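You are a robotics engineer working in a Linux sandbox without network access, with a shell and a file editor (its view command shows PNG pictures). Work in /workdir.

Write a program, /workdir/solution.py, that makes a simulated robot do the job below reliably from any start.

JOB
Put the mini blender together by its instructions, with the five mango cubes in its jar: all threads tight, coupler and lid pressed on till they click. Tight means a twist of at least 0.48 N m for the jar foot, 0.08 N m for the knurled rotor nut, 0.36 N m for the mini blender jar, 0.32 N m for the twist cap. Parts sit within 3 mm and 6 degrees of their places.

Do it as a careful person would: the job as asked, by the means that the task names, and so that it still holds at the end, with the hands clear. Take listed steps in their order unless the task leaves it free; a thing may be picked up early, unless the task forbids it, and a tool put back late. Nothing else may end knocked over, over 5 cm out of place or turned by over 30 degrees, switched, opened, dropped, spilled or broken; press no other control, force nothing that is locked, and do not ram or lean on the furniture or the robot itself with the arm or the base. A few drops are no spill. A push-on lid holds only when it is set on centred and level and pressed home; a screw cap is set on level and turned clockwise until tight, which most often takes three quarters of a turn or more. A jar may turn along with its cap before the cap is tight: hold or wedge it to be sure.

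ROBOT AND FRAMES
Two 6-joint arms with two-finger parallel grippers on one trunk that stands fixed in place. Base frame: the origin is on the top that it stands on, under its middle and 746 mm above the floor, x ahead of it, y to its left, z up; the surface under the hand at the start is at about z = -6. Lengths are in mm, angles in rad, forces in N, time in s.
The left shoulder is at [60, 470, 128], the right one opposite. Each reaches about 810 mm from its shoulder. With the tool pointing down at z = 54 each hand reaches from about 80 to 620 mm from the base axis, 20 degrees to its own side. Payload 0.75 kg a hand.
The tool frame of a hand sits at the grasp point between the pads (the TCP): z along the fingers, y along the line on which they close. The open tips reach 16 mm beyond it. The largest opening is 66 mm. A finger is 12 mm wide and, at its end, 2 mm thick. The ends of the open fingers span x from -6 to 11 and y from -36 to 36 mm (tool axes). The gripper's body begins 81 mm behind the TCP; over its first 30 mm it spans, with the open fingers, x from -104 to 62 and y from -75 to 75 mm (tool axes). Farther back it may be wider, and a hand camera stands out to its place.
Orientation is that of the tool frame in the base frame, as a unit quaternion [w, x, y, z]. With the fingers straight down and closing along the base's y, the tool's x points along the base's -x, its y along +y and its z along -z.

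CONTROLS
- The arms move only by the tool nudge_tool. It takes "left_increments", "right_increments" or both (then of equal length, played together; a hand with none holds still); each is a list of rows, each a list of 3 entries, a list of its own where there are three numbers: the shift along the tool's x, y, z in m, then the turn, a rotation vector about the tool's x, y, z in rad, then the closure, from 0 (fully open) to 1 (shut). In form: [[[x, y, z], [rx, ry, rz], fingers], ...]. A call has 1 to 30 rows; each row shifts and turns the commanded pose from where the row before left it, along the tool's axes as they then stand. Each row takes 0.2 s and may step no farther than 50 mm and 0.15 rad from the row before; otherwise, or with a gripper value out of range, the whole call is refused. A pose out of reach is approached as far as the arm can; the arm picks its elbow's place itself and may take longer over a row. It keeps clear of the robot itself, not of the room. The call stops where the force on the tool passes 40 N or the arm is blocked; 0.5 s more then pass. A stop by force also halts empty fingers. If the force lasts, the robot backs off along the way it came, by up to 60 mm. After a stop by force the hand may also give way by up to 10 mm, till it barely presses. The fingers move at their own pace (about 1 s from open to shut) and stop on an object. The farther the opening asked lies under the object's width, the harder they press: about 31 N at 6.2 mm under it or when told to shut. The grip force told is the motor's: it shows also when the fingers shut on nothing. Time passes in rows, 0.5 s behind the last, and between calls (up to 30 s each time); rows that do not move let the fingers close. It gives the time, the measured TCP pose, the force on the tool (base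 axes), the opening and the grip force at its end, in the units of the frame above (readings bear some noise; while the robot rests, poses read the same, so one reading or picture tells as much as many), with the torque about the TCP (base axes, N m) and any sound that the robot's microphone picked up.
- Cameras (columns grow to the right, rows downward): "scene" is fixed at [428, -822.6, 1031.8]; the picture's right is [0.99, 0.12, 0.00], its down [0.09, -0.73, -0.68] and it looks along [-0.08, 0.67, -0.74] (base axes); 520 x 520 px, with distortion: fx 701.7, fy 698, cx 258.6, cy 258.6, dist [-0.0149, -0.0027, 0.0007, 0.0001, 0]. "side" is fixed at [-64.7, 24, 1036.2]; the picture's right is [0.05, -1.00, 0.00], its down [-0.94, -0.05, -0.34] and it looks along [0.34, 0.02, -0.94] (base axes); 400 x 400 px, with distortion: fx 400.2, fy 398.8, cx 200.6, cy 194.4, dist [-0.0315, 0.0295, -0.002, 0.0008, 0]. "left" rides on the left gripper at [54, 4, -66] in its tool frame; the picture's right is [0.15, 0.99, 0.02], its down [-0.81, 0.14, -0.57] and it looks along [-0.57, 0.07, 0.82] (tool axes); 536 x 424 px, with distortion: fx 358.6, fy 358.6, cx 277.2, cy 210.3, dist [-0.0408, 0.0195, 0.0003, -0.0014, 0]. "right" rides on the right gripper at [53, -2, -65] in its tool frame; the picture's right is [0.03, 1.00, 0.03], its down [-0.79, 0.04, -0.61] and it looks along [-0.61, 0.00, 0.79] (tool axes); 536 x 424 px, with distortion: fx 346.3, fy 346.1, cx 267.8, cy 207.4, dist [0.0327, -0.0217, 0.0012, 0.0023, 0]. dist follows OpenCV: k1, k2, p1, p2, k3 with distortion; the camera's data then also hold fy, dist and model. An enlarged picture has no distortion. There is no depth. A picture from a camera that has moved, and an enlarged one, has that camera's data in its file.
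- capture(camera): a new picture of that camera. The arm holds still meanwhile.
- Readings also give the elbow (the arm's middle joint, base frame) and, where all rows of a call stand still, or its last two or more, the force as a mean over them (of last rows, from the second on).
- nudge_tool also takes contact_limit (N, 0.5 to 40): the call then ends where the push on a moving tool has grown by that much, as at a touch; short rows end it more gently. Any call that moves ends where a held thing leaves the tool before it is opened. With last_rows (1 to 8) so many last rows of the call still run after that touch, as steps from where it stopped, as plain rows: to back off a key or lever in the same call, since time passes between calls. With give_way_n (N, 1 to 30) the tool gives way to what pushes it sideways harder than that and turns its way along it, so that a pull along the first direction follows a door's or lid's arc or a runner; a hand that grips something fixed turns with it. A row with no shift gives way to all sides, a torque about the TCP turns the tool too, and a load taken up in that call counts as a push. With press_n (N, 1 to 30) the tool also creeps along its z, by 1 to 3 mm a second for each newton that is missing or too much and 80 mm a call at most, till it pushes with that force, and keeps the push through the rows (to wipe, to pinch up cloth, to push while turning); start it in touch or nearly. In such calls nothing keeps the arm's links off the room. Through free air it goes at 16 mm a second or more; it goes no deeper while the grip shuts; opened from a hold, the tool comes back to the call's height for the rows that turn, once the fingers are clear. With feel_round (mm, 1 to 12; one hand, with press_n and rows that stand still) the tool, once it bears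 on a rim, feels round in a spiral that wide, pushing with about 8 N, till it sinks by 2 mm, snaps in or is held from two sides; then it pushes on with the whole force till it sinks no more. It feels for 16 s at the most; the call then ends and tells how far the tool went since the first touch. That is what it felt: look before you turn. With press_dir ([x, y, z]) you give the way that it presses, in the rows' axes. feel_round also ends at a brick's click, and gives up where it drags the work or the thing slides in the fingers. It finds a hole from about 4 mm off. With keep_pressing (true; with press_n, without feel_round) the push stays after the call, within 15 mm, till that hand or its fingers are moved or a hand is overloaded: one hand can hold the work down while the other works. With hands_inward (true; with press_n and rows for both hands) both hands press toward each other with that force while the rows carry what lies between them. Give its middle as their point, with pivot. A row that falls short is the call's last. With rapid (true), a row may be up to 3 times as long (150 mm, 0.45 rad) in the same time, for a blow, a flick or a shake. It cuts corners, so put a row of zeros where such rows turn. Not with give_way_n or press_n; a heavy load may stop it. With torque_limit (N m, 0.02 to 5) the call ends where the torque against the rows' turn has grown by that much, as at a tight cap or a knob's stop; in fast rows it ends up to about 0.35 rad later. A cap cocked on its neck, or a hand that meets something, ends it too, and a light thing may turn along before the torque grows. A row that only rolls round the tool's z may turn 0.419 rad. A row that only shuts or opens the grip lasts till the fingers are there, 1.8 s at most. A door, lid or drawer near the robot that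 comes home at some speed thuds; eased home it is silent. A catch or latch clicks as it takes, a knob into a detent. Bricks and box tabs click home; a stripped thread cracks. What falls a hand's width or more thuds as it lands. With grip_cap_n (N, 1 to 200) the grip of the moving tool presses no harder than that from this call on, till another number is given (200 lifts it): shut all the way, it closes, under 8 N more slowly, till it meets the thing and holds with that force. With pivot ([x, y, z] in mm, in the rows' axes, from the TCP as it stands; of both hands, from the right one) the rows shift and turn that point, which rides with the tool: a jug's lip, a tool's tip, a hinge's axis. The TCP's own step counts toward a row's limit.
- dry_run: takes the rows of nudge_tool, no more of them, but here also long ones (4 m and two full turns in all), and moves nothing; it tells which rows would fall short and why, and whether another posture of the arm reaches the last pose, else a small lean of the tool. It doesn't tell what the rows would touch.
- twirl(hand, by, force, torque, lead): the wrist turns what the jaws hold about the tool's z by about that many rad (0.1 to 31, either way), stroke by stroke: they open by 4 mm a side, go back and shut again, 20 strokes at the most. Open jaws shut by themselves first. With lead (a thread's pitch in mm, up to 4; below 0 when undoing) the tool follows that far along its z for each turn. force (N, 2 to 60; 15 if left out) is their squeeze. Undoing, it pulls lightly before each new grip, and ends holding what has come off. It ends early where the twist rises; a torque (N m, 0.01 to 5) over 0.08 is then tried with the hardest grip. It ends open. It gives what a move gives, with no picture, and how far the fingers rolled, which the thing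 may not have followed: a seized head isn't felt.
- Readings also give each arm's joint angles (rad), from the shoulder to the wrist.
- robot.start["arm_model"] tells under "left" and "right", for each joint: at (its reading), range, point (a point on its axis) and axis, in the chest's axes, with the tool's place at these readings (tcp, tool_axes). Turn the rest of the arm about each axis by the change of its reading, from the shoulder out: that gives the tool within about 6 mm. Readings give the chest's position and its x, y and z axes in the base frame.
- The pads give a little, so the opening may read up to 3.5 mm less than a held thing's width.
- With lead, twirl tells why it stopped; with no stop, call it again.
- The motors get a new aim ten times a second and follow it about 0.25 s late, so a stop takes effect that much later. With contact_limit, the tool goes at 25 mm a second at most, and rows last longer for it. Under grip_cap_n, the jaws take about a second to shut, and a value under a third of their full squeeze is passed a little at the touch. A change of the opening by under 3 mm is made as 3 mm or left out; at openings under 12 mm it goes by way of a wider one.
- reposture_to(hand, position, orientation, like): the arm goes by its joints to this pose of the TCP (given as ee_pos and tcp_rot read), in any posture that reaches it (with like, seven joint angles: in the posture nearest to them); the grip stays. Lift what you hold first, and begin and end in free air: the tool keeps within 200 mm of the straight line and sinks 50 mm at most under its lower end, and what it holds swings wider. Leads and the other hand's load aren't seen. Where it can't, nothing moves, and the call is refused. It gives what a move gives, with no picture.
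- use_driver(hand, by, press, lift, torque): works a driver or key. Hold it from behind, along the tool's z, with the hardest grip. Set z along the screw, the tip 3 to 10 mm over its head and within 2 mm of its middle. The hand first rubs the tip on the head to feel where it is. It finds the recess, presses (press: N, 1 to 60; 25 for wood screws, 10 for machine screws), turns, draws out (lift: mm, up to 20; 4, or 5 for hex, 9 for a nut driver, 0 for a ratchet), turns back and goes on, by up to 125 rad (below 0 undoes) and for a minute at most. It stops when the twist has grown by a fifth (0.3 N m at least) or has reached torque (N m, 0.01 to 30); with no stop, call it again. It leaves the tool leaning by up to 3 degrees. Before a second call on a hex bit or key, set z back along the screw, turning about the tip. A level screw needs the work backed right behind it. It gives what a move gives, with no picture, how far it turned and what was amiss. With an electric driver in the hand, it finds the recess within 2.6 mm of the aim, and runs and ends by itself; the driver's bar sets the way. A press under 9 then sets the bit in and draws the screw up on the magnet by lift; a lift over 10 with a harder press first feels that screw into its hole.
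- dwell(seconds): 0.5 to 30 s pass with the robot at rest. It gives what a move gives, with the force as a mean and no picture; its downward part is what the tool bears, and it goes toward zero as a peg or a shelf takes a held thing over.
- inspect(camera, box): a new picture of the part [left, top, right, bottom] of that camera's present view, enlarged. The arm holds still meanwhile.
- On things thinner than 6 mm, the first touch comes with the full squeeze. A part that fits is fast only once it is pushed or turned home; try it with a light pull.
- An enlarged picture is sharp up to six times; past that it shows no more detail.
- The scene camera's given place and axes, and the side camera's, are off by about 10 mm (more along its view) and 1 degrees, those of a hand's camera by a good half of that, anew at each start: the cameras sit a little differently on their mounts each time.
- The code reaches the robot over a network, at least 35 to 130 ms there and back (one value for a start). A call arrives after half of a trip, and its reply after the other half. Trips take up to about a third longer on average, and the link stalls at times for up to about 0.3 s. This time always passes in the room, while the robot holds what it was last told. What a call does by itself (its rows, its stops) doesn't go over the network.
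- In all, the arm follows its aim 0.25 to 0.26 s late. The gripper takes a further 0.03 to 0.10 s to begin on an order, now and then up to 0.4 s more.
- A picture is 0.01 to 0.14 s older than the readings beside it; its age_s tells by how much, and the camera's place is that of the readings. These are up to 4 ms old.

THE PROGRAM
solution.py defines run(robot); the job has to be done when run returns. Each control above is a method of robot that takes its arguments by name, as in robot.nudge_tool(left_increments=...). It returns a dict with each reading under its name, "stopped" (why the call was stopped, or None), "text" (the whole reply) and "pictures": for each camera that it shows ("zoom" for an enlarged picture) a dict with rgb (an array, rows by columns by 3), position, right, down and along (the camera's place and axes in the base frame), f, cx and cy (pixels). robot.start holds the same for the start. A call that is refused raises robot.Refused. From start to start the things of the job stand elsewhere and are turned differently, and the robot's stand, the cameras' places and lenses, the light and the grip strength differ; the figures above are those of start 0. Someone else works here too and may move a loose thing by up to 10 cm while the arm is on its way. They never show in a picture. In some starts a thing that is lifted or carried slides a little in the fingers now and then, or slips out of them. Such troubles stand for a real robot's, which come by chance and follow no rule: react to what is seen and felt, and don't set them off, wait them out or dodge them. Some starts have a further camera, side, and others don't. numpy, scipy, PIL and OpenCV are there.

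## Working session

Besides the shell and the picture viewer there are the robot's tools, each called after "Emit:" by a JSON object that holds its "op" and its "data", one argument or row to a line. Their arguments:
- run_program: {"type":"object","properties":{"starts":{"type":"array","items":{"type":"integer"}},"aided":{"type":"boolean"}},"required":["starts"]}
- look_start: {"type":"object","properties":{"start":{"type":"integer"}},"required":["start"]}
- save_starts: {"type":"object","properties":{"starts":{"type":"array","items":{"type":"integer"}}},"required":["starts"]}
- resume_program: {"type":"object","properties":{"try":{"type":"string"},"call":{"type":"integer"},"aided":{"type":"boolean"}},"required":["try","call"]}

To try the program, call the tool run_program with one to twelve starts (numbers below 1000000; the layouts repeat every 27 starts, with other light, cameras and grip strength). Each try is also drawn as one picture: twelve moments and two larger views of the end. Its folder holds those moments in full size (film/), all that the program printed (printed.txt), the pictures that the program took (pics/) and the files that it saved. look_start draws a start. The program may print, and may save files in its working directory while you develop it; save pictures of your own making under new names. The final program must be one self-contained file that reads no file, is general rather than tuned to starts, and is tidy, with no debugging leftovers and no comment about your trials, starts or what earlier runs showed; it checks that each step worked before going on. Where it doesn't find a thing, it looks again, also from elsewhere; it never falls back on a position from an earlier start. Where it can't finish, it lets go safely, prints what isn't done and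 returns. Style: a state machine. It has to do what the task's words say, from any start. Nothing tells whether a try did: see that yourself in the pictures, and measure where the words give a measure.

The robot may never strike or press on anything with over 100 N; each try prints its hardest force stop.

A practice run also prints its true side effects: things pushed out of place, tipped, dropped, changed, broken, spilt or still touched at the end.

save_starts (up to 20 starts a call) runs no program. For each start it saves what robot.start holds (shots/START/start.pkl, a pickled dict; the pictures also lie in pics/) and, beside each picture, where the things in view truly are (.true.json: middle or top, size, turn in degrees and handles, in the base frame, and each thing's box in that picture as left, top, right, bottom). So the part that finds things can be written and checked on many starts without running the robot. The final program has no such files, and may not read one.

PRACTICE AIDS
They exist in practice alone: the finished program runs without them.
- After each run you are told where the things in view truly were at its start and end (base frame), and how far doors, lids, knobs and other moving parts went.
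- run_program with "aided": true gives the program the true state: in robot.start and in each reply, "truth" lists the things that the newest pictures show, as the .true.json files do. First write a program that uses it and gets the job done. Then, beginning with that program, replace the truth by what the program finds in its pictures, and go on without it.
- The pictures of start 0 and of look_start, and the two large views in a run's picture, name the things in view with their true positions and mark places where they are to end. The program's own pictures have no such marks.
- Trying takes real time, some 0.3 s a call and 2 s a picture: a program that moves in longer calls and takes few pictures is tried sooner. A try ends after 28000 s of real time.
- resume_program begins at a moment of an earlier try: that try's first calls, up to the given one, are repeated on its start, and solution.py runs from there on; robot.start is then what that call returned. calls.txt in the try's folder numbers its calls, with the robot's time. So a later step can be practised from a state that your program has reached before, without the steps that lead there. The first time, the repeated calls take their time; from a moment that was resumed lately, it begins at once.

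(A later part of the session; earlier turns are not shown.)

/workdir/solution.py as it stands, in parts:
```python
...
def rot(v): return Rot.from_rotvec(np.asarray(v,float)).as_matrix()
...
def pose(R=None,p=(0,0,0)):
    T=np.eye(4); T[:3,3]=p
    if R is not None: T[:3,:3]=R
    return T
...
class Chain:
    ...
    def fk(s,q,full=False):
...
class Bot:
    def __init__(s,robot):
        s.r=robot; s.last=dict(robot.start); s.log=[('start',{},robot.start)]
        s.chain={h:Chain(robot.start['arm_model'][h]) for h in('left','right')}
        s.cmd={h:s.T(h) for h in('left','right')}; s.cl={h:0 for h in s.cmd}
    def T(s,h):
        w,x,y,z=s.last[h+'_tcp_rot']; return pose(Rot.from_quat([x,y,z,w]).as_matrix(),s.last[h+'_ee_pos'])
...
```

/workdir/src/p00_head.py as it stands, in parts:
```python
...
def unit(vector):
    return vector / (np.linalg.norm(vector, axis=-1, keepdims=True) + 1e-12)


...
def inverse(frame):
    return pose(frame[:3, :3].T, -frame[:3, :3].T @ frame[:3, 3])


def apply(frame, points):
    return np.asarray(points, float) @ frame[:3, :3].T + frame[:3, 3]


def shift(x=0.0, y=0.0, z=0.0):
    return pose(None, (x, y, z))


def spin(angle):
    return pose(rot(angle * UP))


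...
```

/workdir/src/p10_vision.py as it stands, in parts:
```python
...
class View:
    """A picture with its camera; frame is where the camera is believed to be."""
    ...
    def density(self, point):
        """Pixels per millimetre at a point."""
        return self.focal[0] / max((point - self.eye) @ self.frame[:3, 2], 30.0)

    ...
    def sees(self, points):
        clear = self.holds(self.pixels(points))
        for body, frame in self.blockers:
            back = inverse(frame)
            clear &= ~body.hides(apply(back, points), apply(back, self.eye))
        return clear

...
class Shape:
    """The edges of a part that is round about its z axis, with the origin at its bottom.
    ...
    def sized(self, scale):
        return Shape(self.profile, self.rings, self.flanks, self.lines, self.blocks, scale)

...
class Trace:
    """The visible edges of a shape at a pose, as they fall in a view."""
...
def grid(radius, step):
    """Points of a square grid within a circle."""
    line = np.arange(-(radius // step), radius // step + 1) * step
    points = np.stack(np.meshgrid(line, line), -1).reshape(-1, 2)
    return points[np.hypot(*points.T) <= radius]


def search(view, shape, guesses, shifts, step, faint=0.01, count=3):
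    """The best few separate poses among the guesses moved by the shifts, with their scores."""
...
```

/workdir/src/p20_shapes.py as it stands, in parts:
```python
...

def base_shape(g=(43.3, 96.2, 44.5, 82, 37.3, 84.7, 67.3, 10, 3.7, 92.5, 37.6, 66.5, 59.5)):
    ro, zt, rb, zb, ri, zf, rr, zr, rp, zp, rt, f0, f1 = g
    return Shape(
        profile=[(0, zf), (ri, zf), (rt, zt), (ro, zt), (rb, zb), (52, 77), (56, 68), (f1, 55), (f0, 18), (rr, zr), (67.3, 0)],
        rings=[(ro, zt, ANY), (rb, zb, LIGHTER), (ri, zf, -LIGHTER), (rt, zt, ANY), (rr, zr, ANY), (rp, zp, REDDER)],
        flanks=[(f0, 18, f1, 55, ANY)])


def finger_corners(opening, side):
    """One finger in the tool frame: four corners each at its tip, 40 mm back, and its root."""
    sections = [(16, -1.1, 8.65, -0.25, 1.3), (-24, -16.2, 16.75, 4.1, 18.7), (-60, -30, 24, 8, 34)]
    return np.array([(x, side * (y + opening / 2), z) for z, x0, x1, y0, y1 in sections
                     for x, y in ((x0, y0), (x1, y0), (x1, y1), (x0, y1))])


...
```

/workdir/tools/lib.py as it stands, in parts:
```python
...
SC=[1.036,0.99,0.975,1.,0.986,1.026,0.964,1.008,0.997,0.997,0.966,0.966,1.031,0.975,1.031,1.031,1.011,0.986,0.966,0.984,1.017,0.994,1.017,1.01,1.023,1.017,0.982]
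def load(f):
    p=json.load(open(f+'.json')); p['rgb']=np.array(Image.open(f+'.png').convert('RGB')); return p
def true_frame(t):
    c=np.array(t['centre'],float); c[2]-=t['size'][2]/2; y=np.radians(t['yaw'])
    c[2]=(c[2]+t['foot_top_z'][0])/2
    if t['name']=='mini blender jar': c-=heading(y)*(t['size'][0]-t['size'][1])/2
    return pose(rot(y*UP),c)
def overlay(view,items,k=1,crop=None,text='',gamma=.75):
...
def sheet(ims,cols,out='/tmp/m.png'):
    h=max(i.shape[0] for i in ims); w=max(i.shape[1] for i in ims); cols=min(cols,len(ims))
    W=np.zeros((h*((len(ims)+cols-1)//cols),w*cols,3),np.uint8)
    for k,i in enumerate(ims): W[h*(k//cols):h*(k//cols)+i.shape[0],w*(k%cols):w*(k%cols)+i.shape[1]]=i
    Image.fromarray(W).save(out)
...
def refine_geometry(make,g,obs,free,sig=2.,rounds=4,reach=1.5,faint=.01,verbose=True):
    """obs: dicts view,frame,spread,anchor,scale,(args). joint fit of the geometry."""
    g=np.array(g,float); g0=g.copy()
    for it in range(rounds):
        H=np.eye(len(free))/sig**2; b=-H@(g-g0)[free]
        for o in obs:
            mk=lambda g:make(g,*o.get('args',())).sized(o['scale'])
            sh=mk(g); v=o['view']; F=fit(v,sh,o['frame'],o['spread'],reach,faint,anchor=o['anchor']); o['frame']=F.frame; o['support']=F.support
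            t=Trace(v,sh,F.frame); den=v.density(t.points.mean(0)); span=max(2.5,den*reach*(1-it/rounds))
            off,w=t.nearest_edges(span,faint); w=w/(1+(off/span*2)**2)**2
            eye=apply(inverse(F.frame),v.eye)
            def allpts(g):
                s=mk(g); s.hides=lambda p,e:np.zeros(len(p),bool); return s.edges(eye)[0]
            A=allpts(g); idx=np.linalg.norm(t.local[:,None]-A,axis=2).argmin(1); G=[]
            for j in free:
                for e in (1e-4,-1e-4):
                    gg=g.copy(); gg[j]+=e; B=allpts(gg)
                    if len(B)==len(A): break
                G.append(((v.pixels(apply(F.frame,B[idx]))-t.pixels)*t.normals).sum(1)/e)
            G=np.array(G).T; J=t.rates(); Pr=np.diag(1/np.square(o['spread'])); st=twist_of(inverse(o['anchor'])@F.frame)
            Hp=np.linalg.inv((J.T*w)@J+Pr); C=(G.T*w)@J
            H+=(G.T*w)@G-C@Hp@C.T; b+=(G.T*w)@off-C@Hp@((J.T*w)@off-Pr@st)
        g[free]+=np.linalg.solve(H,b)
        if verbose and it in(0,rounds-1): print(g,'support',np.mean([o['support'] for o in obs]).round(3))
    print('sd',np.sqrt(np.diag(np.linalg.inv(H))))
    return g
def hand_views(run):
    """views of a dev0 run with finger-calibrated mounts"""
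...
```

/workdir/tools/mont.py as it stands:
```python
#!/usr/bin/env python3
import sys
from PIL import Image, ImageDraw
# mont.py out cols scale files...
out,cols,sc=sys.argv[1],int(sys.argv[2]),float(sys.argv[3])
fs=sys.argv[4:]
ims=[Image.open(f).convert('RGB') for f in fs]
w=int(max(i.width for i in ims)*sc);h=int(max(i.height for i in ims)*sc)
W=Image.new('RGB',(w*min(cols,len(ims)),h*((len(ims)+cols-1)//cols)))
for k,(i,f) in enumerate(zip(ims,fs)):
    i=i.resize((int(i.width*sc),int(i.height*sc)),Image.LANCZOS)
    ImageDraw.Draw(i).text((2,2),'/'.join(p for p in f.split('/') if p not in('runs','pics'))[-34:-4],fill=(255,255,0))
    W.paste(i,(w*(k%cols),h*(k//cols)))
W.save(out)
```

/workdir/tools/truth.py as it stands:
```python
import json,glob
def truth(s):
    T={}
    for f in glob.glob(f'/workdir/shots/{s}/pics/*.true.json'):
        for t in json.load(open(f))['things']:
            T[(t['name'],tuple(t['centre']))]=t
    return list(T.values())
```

View /tmp/m.png

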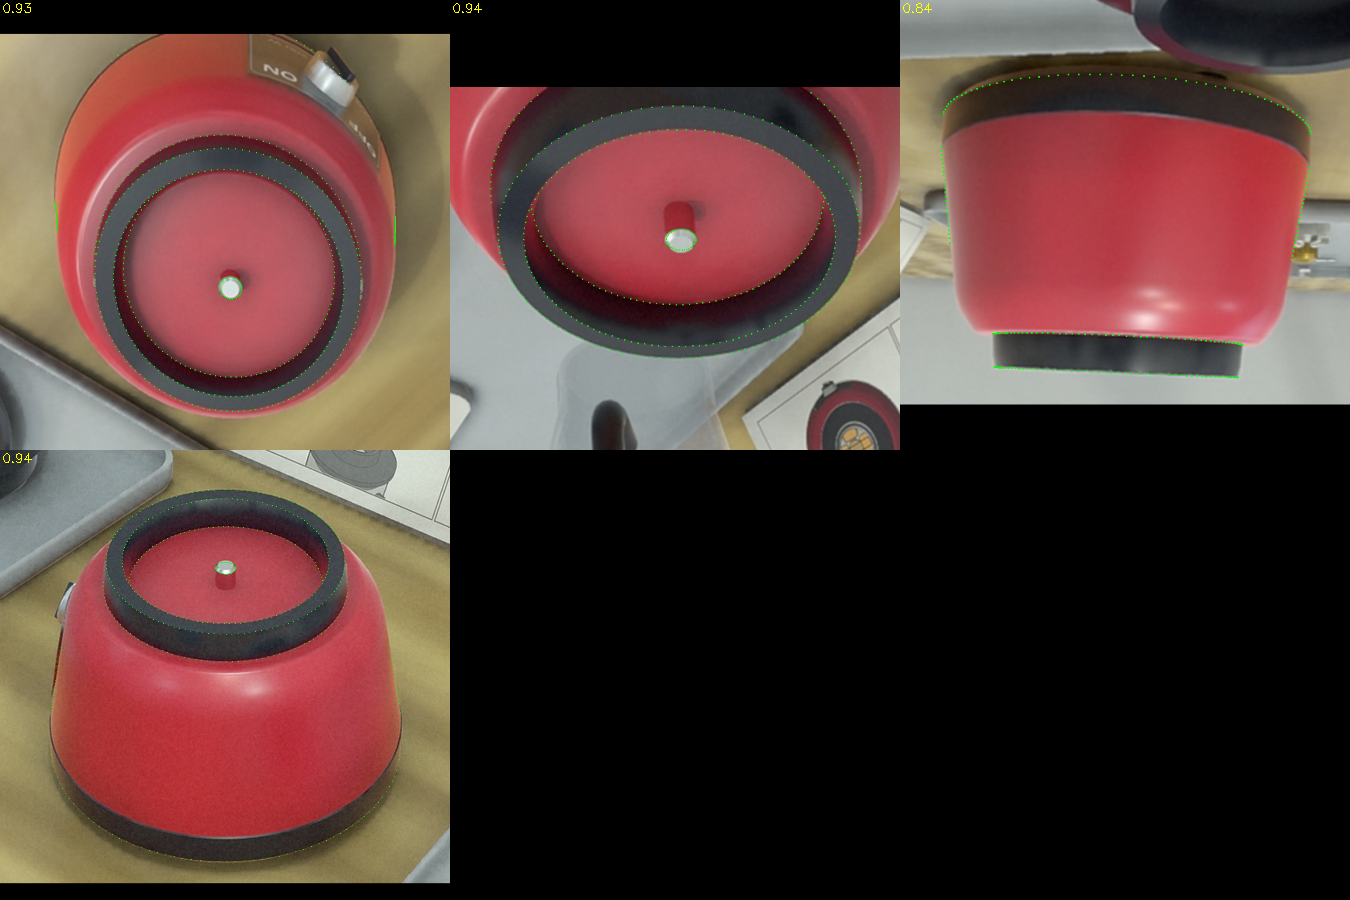

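```bash
cd /workdir; cat > /tmp/shapes.py <<'E'
def box(x0,x1,w,z0,z1,look,turn=0,sides=(0,1,2,3)):
    c=apply(spin(turn),[(x0,-w,z0),(x1,-w,z1),(x1,w,z1),(x0,w,z0)])
    return [(c[i],c[(i+1)%4],look) for i in sides]
def foot(g):
    ro,zt,ri,rd,zd,rb,zb,rs,rl,zu,ru=g
    return Shape(profile=[(0,50),(rs,49),(rs,zb),(rb,zb),(rb,zd),(37,zd),(37,zt-5),(ri,zt),(ro,zt),(ru,zu),(rl,zu-6),(rl,0)],
      rings=[(ro,zt,ANY),(ri,zt,ANY),(rd,zd,-LIGHTER),(rb,zb,ANY),(rl,0,LIGHTER),(ru,zu,ANY)],flanks=[(rs,zb+2,rs,48,ANY),(ru,zu,ro,zt,LIGHTER)])
def jar(g):
    ro,ri,rb,r1,xh,rh,z0,z1=g
    return Shape(rings=[(ro,130,ANY),(ri,130,ANY),(rb,0,ANY)],flanks=[(r1,40,ro,128,ANY)],lines=[])
def lid(g):
    zf,rb,ri,zl,rr=g
    return Shape(profile=[(ri,5),(ri,30.8),(rb,30.8),(rr,zf),(47.13,zf),(47.13,zl),(40,zl),(40,0)],rings=[(47.13,zf,ANY),(47.13,zl,LIGHTER),(rb,30.8,ANY),(ri,30.8,ANY),(rr,zf,ANY)])
def cap(g):
    zf,zl,rp,l,w=g
    return Shape(profile=[(0,zf),(25,zf),(25,zl)],rings=[(25,zf,ANY),(25,zl,ANY),(rp,0,ANY)],lines=box(-l,l,w,27,27,ANY)+box(-l,l,w+.3,zf,zf,ANY))
def coupler(g):
    zt,r0,r1,w=g
    return Shape(profile=[(0,zt),(12.5,zt),(12.5,0)],rings=[(12.5,zt,ANY),(12.5,0,ANY)],lines=[l for k in range(6) for l in box(r0,r1,w,15.25,15.25,ANY,k*np.pi/3)])
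def nut(g):
    zs,rt,r=g
    return Shape(profile=[(0,15.9),(rt,15.9),(r,zs),(9.3,0)],rings=[(r,zs,ANY),(rt,15.9,ANY),(9.3,0,ANY)],flanks=[(9.3,0,r,zs,ANY)])
def rotor(g):
    r,h,ri,w,a1,za0,za1,b1,zb0,zb1=g
    return Shape(profile=[(ri,h),(r,h),(r,0)],rings=[(r,h,ANY),(ri,h,LIGHTER),(r,0,ANY)],lines=[l for k in (0,2) for l in box(r,a1,w,za0,za1,ANY,k*np.pi/2,(0,1,2))+box(r,b1,w,zb0,zb1,ANY,(k+1)*np.pi/2,(0,1,2))])
def ring(g):
    ri,=g
    return Shape(profile=[(ri,0),(ri,4),(36.2,4),(36.2,0)],rings=[(36.2,4,-WARMER),(36.2,0,-WARMER),(ri,4,WARMER),(ri,0,WARMER)])
M={'jar foot':(foot,[40.5,38,39,29,22.5,7.3,25.3,3.1,35,18,40.7]),'mini blender jar':(jar,[44.26,41.5,36.3,42,75.7,6.3,39,101]),'mini blender lid':(lid,[13,26.7,22,10,27.2]),
'twist cap':(cap,[13,10,20.5,23,4]),'drive coupler':(coupler,[12,4.5,11.5,1.3]),'knurled rotor nut':(nut,[13,5.3,9.2]),'four-winged rotor':(rotor,[8.3,15,3.2,3.7,25,8,15,26,4,2]),'sealing ring':(ring,[30])}
E
cat > /tmp/a.py <<'E'
exec(open('/workdir/tools/lib.py').read()); exec(open('/tmp/shapes.py').read())
V=[o for o in hand_views('006_start7')[1] if o['h'] in HANDS and o['kind']=='inspect']
V+=[dict(view=View(load(f'runs/003_start7/pics/{i:03}_zoom')),h='scene') for i in (6,9,10,11)]+[dict(view=View(load(f'runs/007_start7/pics/{i:03}_zoom')),h='scene') for i in (3,4,5,6)]
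s=7; ims=[]
for name,(mk,g) in M.items():
    t=[t for t in truth(s) if t['name']==name][0]; X=true_frame(t); sh=mk(g).sized(SC[s]); obs=[]
    for o in V:
        v=o['view']; o=dict(o)
        if not v.sees(np.array([t['centre']]))[0] or v.density(X[:3,3])<1.6: continue
        st=1 if t['size'][0]<60 else 1.5
        C=search(v,sh,[shift(*(unit(X[:3,3]-v.eye)*d))@X for d in (-8,0,8)],grid(26,st)@v.frame[:3,:2].T,st,.01,3)
        sp=[8,8,8,.03,.03,.1] if o['h']!='scene' else [15,15,15,.012,.012,.05]
        F=max((fit(v,sh,c,sp,2,.004,anchor=X) for _,c in C),key=lambda F:F.support)
        if F.share<.6: continue
        o.update(frame=F.frame,anchor=X,spread=sp,scale=SC[s],support=F.support,s=s); obs.append(o)
    print(name,len(obs))
    g=refine_geometry(mk,g,obs,list(range(len(g))) if 'blender jar' not in name else [1,2,3],rounds=8,sig=3,reach=1.5,faint=.004)
    ims+=[overlay(o['view'],[(mk(g).sized(o['scale']),o['frame'])],2,330,text=f"{o['support']:.2f}",gamma=.6) for o in obs[:2]+obs[-1:]*(len(obs)>2)]
sheet(ims,5)
E
time python3 /tmp/a.py
```

```text
jar foot 2
[41.11 37.67 38.94 29.09 22.09  7.41 24.82  2.93 36.09 16.91 40.79] support 0.58
[41.24 36.76 38.96 29.13 21.36  7.59 23.23  2.87 36.92 15.87 40.7 ] support 0.884
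sd [0.42 0.41 0.4  0.3  0.29 0.09 0.32 0.05 0.41 0.26 0.42]
mini blender jar 3
[ 44.26  41.4   36.22  42.08  75.7    6.3   39.   101.  ] support 0.489
[ 44.26  41.29  36.07  42.49  75.7    6.3   39.   101.  ] support 0.519
sd [0.04 0.04 0.08]
mini blender lid 3
[13.66 26.59 21.92  9.79 27.28] support 0.689
[14.38 26.48 21.88  9.9  27.04] support 0.892
sd [0.04 0.02 0.02 0.06 0.05]
twist cap 3
[13.22  9.96 20.32 22.97  4.01] support 0.639
[13.71 10.3  19.72 23.09  4.03] support 0.691
sd [0.07 0.08 0.08 0.05 0.02]
drive coupler 3Traceback (most recent call last):
  File "/tmp/a.py", line 17, in <module>
    g=refine_geometry(mk,g,obs,list(range(len(g))) if 'blender jar' not in name else [1,2,3],rounds=8,sig=3,reach=1.5,faint=.004)
  File "<string>", line 52, in refine_geometry
IndexError: index 248 is out of bounds for axis 0 with size 248

real	0m7.532s
user	0m7.400s
sys	0m0.616s
```

View /tmp/m.png

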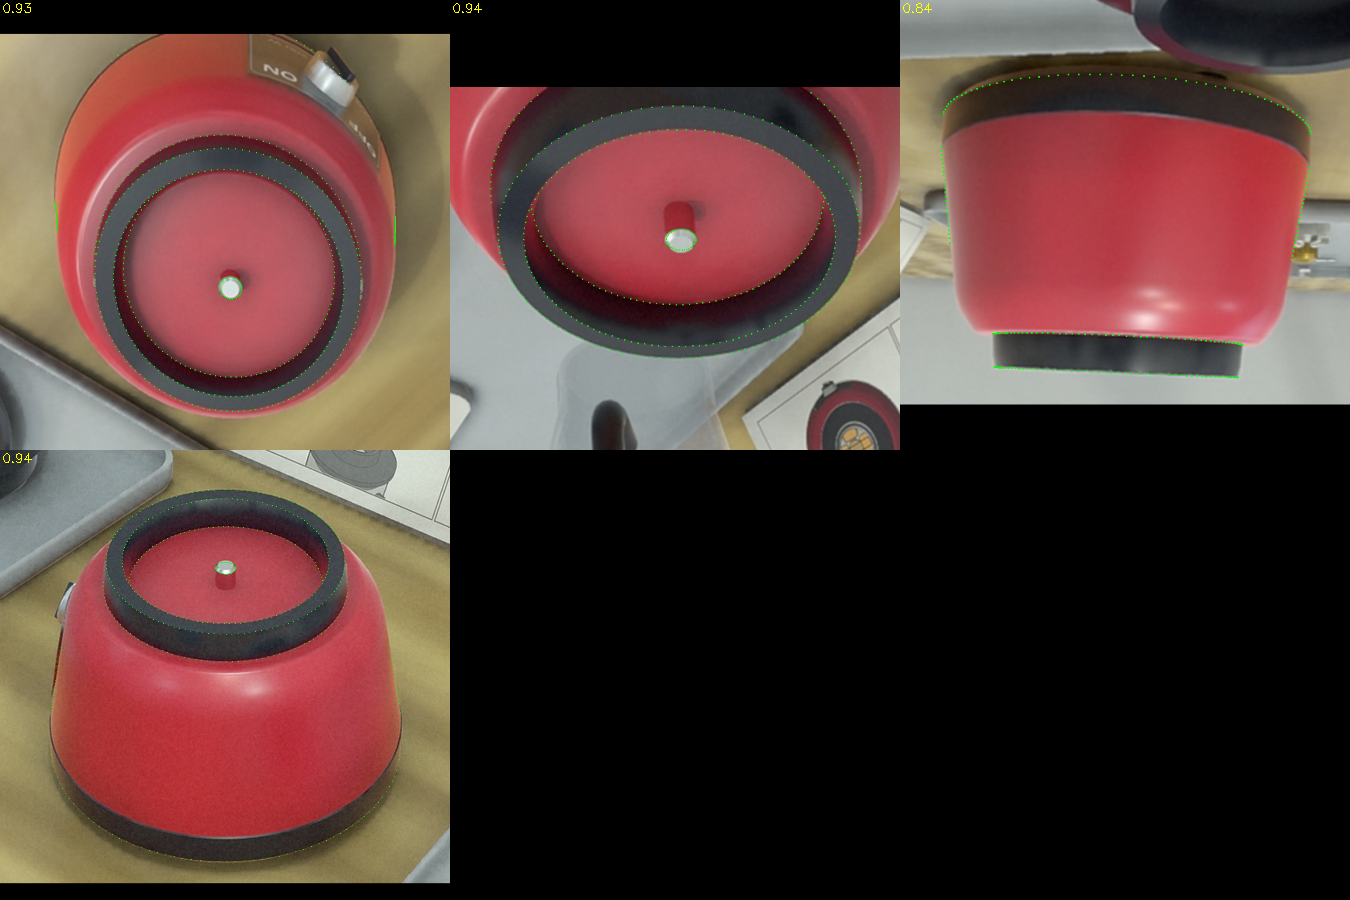

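```bash
cd /workdir; sed -i 's/g=np.array(g,float); g0=g.copy()/g=np.array(g,float); g[free]+=np.random.rand(len(free))*.01; g0=g.copy()/' tools/lib.py; sed -i 's/rounds=8,sig=3/rounds=12,sig=3/' /tmp/a.py; rm /tmp/m.png; python3 /tmp/a.py | grep -v ^sd
```

```text
jar foot 2
[41.1  37.74 38.93 29.09 22.17  7.41 24.89  2.93 36.06 16.99 40.78] support 0.579
[41.24 36.75 38.97 29.14 21.35  7.63 22.72  2.87 36.94 15.87 40.71] support 0.887
mini blender jar 3
[ 44.26  41.39  36.25  42.08  75.7    6.3   39.   101.  ] support 0.487
[ 44.26  41.3   36.1   42.56  75.7    6.3   39.   101.  ] support 0.515
mini blender lid 3
[13.69 26.6  21.93  9.78 27.3 ] support 0.679
[14.38 26.48 21.88  9.9  26.82] support 0.902
twist cap 3
[13.19  9.93 20.33 22.97  4.03] support 0.637
[13.81 10.41 19.54 23.08  4.02] support 0.697
drive coupler 3
[11.96  4.98 11.91  1.32] support 0.823
[11.91  5.36 11.96  1.37] support 0.946
knurled rotor nut 3
[13.12  5.36  9.23] support 0.674
[13.33  5.34  9.19] support 0.676
four-winged rotor 2
[ 8.8  15.29  3.35  3.7  25.34  8.23 14.79 26.64  3.09  1.66] support 0.596
[ 8.74 15.42  3.31  3.55 24.25  8.6  13.78 25.74  2.19  2.15] support 0.773
sealing ring 2
[29.93] support 0.721
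[30.08] support 0.73
```

View /tmp/m.png

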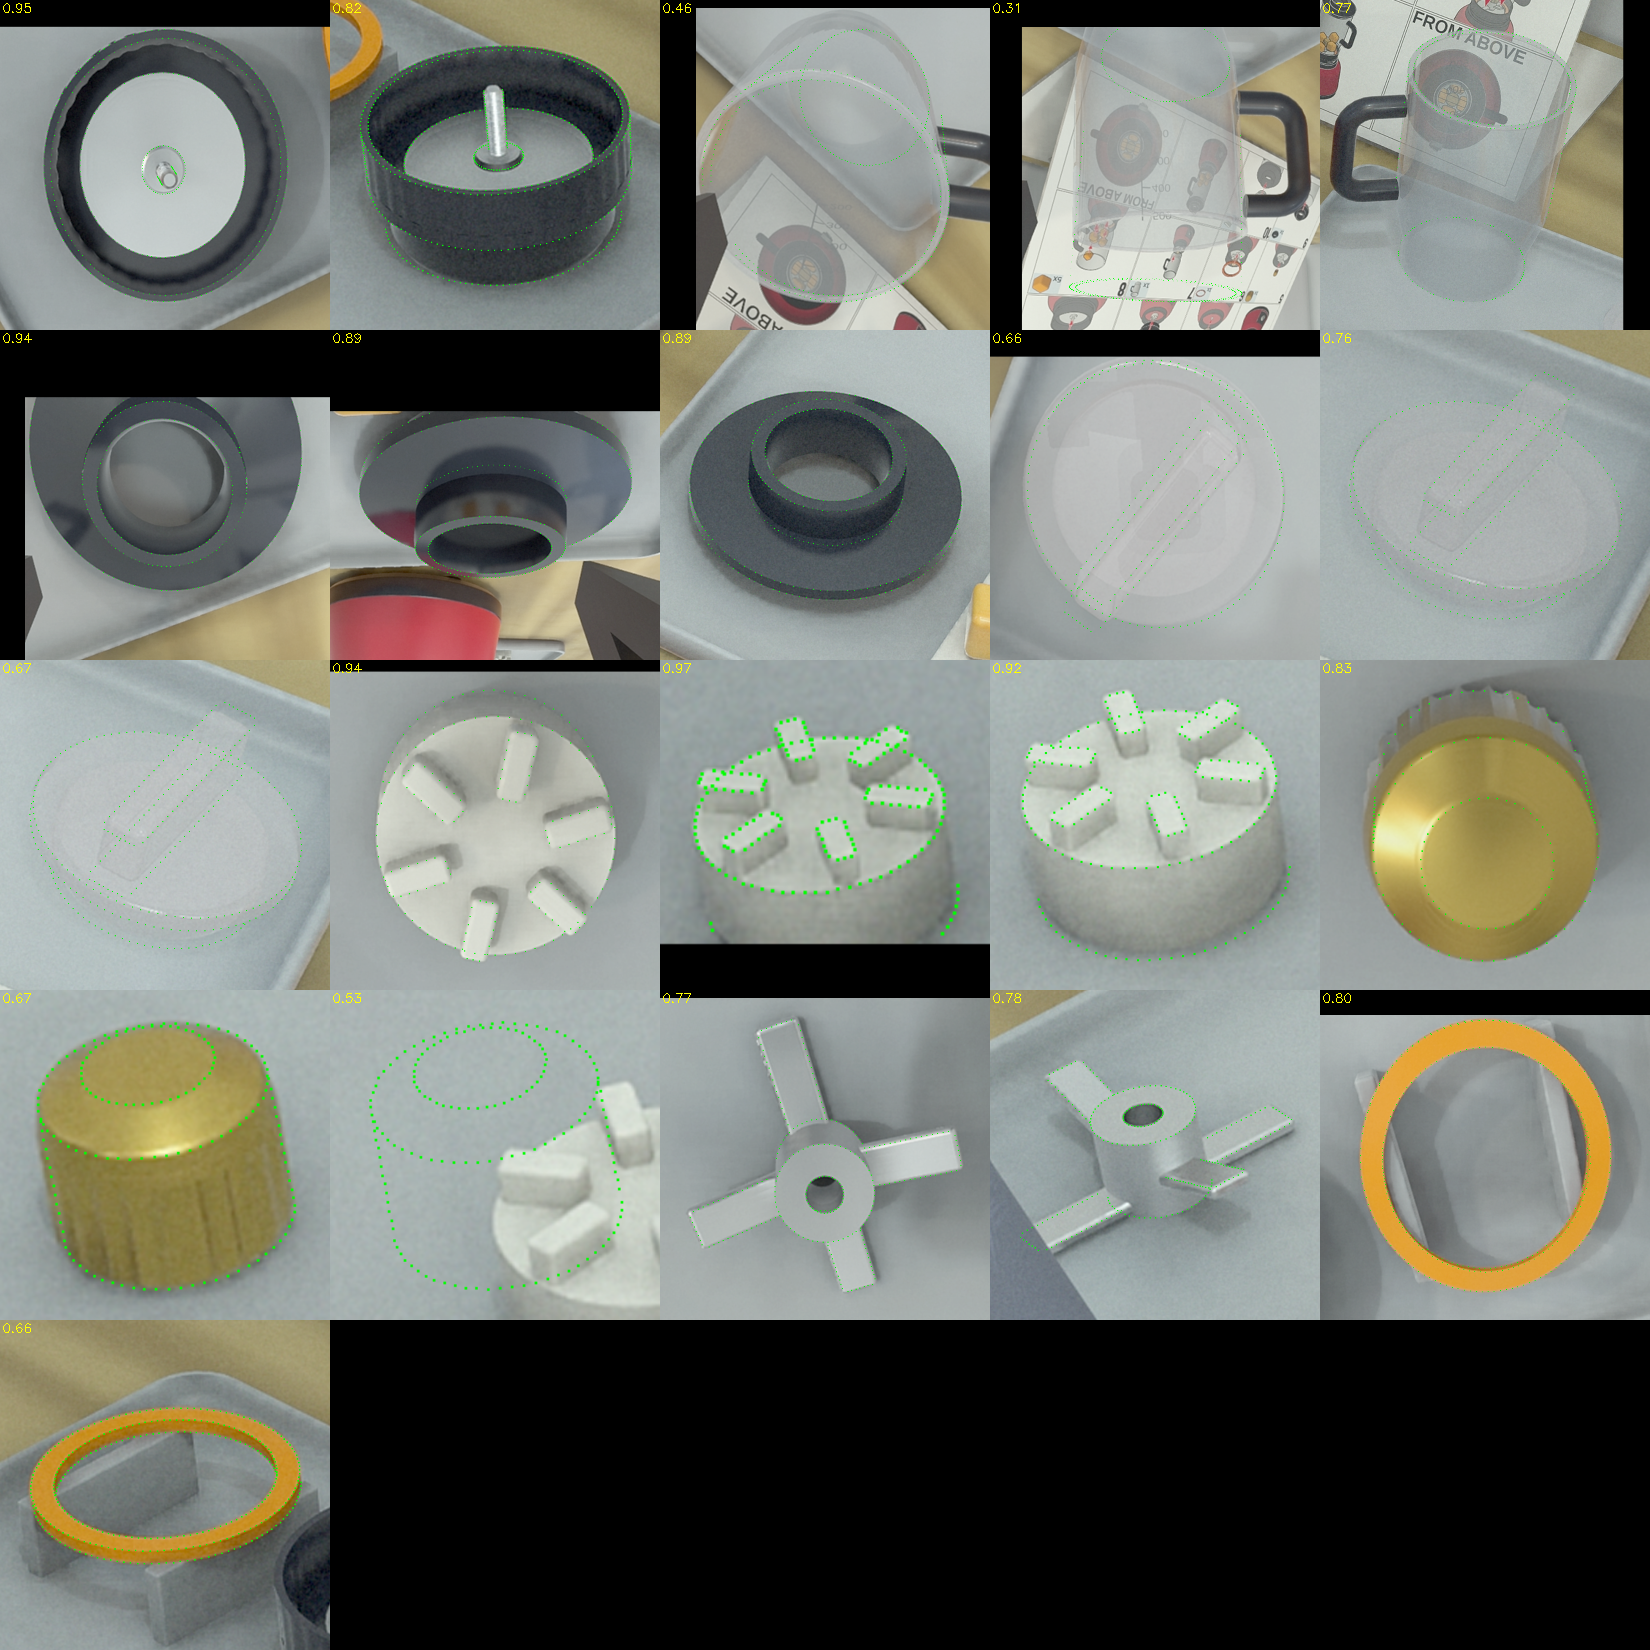

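```bash
cd /workdir; python3 - <<'E'
s=open('src/p20_shapes.py').read()
a=s.index('def base_shape'); b=s.index('def finger_corners')
s=s[:a]+'''def strip(start, end, half_width, heights, turn=0.0, sides=(0, 1, 2, 3), look=ANY):
    """The sides of a rectangle that runs outward along x, turned about z."""
    corners = apply(spin(turn), [(start, -half_width, heights[0]), (end, -half_width, heights[1]),
                                 (end, half_width, heights[1]), (start, half_width, heights[0])])
    return [(corners[i], corners[(i + 1) % 4], look) for i in sides]


SHAPES = {
    "base": Shape(
        profile=[(0, 84.6), (35.9, 84.6), (37.9, 96.2), (43.8, 96.2), (45.1, 84.6), (52, 83), (58, 72),
                 (61.7, 55), (67.3, 18), (67.3, 8)],
        rings=[(43.8, 96.2, ANY), (37.9, 96.2, ANY), (45.1, 84.6, LIGHTER), (35.9, 84.6, -LIGHTER),
               (3.65, 92.1, REDDER), (67.3, 8, ANY)]),
    "coupler": Shape(
        profile=[(0, 11.9), (12.5, 11.9), (12.5, 0)],
        rings=[(12.5, 11.9, ANY), (12.5, 0, ANY)],
        lines=[line for k in range(6) for line in strip(5.35, 11.95, 1.37, (15.25, 15.25), k * np.pi / 3)]),
    "foot": Shape(
        profile=[(0, 50), (2.9, 49), (2.9, 25), (7.4, 25), (7.4, 22.2), (37, 22.2), (37, 33), (38.7, 37.5),
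                 (40.9, 37.5), (40.5, 17), (35.6, 11), (35.6, 0)],
        rings=[(40.9, 37.5, ANY), (38.7, 37.5, ANY), (28.9, 22.2, -LIGHTER), (7.4, 25, ANY), (40.5, 17, ANY),
               (35.6, 0, LIGHTER)],
        flanks=[(2.9, 27, 2.9, 48, ANY)]),
    "rotor": Shape(
        profile=[(3.3, 15.4), (8.7, 15.4), (8.7, 0)],
        rings=[(8.7, 15.4, ANY), (3.3, 15.4, LIGHTER)],
        lines=[line for turn in (0, np.pi) for line in strip(8.7, 24.3, 3.55, (8.6, 13.8), turn, (0, 1, 2))
               + strip(8.7, 25.8, 3.55, (2.2, 2.2), turn + np.pi / 2, (0, 1, 2))]),
    "nut": Shape(
        profile=[(0, 15.9), (5.35, 15.9), (9.2, 13.3), (9.4, 0)],
        rings=[(9.2, 13.3, ANY), (5.35, 15.9, ANY), (9.4, 0, ANY)],
        flanks=[(9.4, 0, 9.2, 13.3, ANY)]),
    "ring": Shape(
        profile=[(30.1, 0), (30.1, 4), (36.2, 4), (36.2, 0)],
        rings=[(36.2, 4, ANY), (36.2, 0, -WARMER), (30.1, 4, ANY), (30.1, 0, WARMER)]),
    "jar": Shape(
        rings=[(44.26, 130, ANY), (41.3, 130, ANY), (36.1, 0, ANY)],
        flanks=[(42.5, 40, 44.26, 128, ANY)]),
    "lid": Shape(
        profile=[(21.9, 5), (21.9, 30.8), (26.5, 30.8), (26.8, 14.4), (47.13, 14.4), (47.13, 9.9), (40, 9.9), (40, 0)],
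        rings=[(47.13, 14.4, ANY), (47.13, 9.9, LIGHTER), (26.5, 30.8, ANY), (21.9, 30.8, ANY), (26.8, 14.4, ANY)]),
    "cap": Shape(
        profile=[(0, 13.8), (25, 13.8), (25, 10.4)],
        rings=[(25, 13.8, ANY), (25, 10.4, ANY)],
        lines=strip(-23.1, 23.1, 4, (27, 27)) + strip(-23.1, 23.1, 4.3, (13.8, 13.8))),
}


'''+s[b:]
open('src/p20_shapes.py','w').write(s)
E
cat > /tmp/a.py <<'E'
exec(open('/workdir/tools/lib.py').read())
obs=[]
for s in (3,6,7):
    st,V=hand_views(f'005_start{s}')
    for h in HANDS:
      W=[o for o in V if o['h']==h]
      for name,key,top,VV in (('mini blender base','base',92,W[-18:]),(('jar foot','foot',28) if h=='left' else ('mini blender lid','lid',20))+(W[4:12],))+((('sealing ring','ring',4,W[3:12]),) if h=='left' else ()):
        X=true_frame([t for t in truth(s) if t['name']==name][0]); sh=SHAPES[key].sized(SC[s])
        for o in VV:
          v=o['view']
          if Trace(v,sh,X).share<.7: continue
          C=search(v,sh,[shift(*(unit(X[:3,3]-v.eye)*d))@X for d in (-10,0,10)],grid(30,2.5)@v.frame[:3,:2].T,2.5,.03,2)
          F=max((fit(v,sh,c,[15,15,15,.08,.08,1e-4],4,anchor=X) for _,c in C),key=lambda F:F.support)
          if F.support>.6: obs.append(dict({k:v for k,v in o.items() if k!='view'},frame=F.frame,anchor=X,support=F.support,s=s,top=top,key=key,info=F.information))
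pickle.dump(obs,open('/tmp/obs.pkl','wb'))
E
python3 /tmp/a.py
cat > /tmp/b.py <<'E'
exec(open('/workdir/tools/lib.py').read())
sys.path.insert(0,'src'); from dev0 import Chain
obs=pickle.load(open('/tmp/obs.pkl','rb'))
for mode in (0,1,2):
 print('mode',mode)
 for s in (3,6,7):
  st=pickle.load(open(f'shots/{s}/start.pkl','rb'))
  for h in HANDS:
    ch=Chain(st['arm_model'][h]); O=[o for o in obs if o['s']==s and o['h']==h]
    for o in O:
        T,o['J'],P,A=ch.fk(o['q'],True)
        ms=[(1,.8,(P[1]+2*P[2])/3),(2,.7,(P[2]+P[4])/2),(4,.9,apply(T,[-8,0,-115]))]
        o['g']=np.array([sum(np.cross(c-P[j],[0,0,-m*.0098])@A[j] for k,m,c in ms if j<=k or k==4) for j in range(6)])
        A_=np.eye(6); A_[0,4]=o['top']; A_[1,3]=-o['top']
        C=A_@np.linalg.inv(o['info']/4+np.eye(6)*1e-6+np.diag([0,0,0,0,0,1e8]))@A_.T
        o['W']=np.linalg.inv(np.linalg.cholesky(C[:5,:5]+np.diag([.2,.2,.2,.002,.002])**2))
    def f(x,ret=False):
        R=[]
        for o in O:
            d=o['J']@np.radians(x[:6]+x[16:22]*o['g']); T=pose(rot(d[3:])@o['T'][:3,:3],o['T'][:3,3]+d[:3]+x[6:9])@shift(4,0,16)@pose(rot(np.radians(x[9:12])))@shift(-4,0,-16)@shift(*x[13:16])
            k=['base','foot','lid','ring'].index(o['key'])
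            Z=inverse(o['T']@o['mount'])@o['frame']@shift(0,0,o['top']); Z[:3,3]*=1+(x[12]+x[34+k])/100
            W=T@o['mount']@Z
            e=np.r_[W[:3,3]-apply(o['anchor'],[0,0,o['top']])-x[22+3*k:25+3*k],np.cross(UP,W[:3,2])]
            R.append(e[:5]*[1,1,1,57,57] if ret else o['W']@np.r_[e[:3]@W[:3,:3],e[3:]@W[:3,:2]])
        R=np.array(R)
        return R if ret else np.r_[R.ravel(),x[:6]/2,x[6:9]/(15 if mode==1 else .3),x[9:12]/.4,x[12]/2,x[13:16]/.7,x[16:22]/(np.array([.01,.3,.3,1,1,3]) if mode==2 else .001),x[22:34]/.4,x[34:38]/.4]
    r=least_squares(f,np.zeros(38),loss='soft_l1',x_scale='jac',max_nfev=25); x=r.x; R=f(x,True); b=np.array([o['key']=='base' for o in O])
    print(s,h,round(r.cost),x[:6],x[6:9] if mode==1 else x[17:22],x[12]+x[34:38],'res',R[b].std(0),np.sqrt((R[~b]**2).mean(0)))
E
time python3 /tmp/b.py
```

```text
mode 0
3 left 29 [ 0.07  0.31 -0.21 -0.46  0.9   3.05] [-0.  0. -0.  0.  0.] [ 0.04  0.17  0.02 -0.15] res [0.11 0.15 0.12 0.17 0.08] [0.18 0.22 0.41 0.15 0.39]
3 right 20 [ 0.07 -0.16  0.03  0.88 -0.77 -4.21] [ 0. -0.  0. -0. -0.] [-0.02 -0.13 -0.24 -0.13] res [0.1  0.12 0.19 0.41 0.28] [0.21 0.18 0.53 0.27 0.31]
6 left 53 [-0.49 -0.12 -0.31  1.62 -0.76  2.54] [ 0. -0.  0. -0.  0.] [-0.42 -0.34 -0.37 -0.37] res [0.14 0.2  0.25 0.15 0.16] [0.23 0.17 0.18 0.53 0.61]
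6 right 16 [ 0.81  0.35 -0.4  -1.61 -0.11 -3.3 ] [-0. -0.  0. -0. -0.] [-0.45 -0.38 -0.33 -0.38] res [0.11 0.13 0.14 0.32 0.2 ] [0.22 0.11 0.39 0.24 0.27]
7 left 42 [ 1.27  0.11 -0.26 -3.54 -0.08 -0.39] [-0. -0.  0. -0. -0.] [ 0.02  0.15  0.05 -0.03] res [0.15 0.16 0.3  0.18 0.13] [0.16 0.17 0.26 0.51 0.55]
7 right 58 [ 0.36 -0.2  -0.2   3.39 -3.11 -0.76] [ 0. -0.  0. -0. -0.] [-0.07 -0.1  -0.15 -0.1 ] res [0.24 0.14 0.27 0.28 0.21] [0.15 0.08 0.21 0.1  0.28]
mode 1
3 left 21 [ 0.4   0.32 -0.1  -0.48  0.84  3.09] [4.08 1.16 0.96] [-0.01  0.13 -0.04 -0.27] res [0.11 0.15 0.11 0.17 0.08] [0.23 0.28 0.45 0.17 0.41]
3 right 13 [ 0.01 -0.1  -0.05  0.87 -0.77 -4.22] [-1.19 -1.93 -0.1 ] [-0.02 -0.1  -0.18 -0.1 ] res [0.1  0.11 0.17 0.41 0.28] [0.21 0.16 0.51 0.26 0.32]
6 left 33 [-0.54 -0.1  -0.62  1.64 -0.57  2.45] [-5.37  0.87 -3.54] [-0.39 -0.33 -0.37 -0.4 ] res [0.15 0.16 0.24 0.16 0.15] [0.19 0.16 0.25 0.53 0.62]
6 right 15 [ 0.56  0.38 -0.36 -1.62 -0.16 -3.3 ] [-2.02  1.17  0.98] [-0.4  -0.31 -0.23 -0.31] res [0.11 0.13 0.14 0.32 0.2 ] [0.23 0.1  0.4  0.24 0.27]
7 left 31 [ 0.94  0.06 -0.41 -3.56  0.09 -0.34] [-2.5  -4.08 -2.08] [-0.1   0.02 -0.09 -0.17] res [0.15 0.13 0.28 0.19 0.13] [0.19 0.17 0.35 0.51 0.52]
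7 right 19 [-1.14 -0.09 -0.09  3.35 -3.32 -0.78] [-12.88  -3.14   1.78] [0.13 0.14 0.16 0.14] res [0.22 0.14 0.22 0.28 0.22] [0.11 0.1  0.25 0.1  0.29]
mode 2
3 left 23 [ 0.    0.64 -0.99 -0.47  0.92  3.08] [-0.01  0.12 -0.17  0.26  0.32] [ 0.02  0.17  0.03 -0.1 ] res [0.11 0.16 0.1  0.17 0.08] [0.13 0.17 0.3  0.15 0.39]
3 right 16 [ 0.02 -0.47  0.88  0.87 -0.76 -4.2 ] [ 0.02 -0.16  0.19 -0.06 -0.23] [ 0.03 -0.12 -0.29 -0.12] res [0.1  0.12 0.16 0.41 0.28] [0.21 0.24 0.51 0.29 0.31]
6 left 47 [-0.2  -0.67  0.85  1.61 -0.78  2.52] [ 0.02 -0.18  0.37 -0.16  0.06] [-0.39 -0.46 -0.44 -0.49] res [0.11 0.21 0.2  0.2  0.16] [0.32 0.25 0.24 0.53 0.62]
6 right 16 [ 0.81  0.49 -0.22 -1.6  -0.11 -3.31] [-0.02 -0.06 -0.06 -0.06 -0.35] [-0.41 -0.37 -0.34 -0.37] res [0.12 0.12 0.16 0.33 0.2 ] [0.21 0.12 0.39 0.24 0.25]
7 left 37 [ 1.47  0.54 -0.08 -3.54 -0.11 -0.48] [-0.04 -0.1   0.07  0.18 -1.94] [0.2  0.29 0.19 0.09] res [0.14 0.17 0.29 0.18 0.12] [0.23 0.18 0.2  0.5  0.58]
7 right 50 [ 0.27 -0.93  0.34  3.41 -3.1  -0.77] [ 0.05  0.02  0.54 -0.48 -0.36] [-0.09 -0.17 -0.26 -0.17] res [0.23 0.16 0.35 0.3  0.22] [0.13 0.19 0.21 0.13 0.26]
real	0m24.004s
user	0m24.116s
sys	0m0.047s
```

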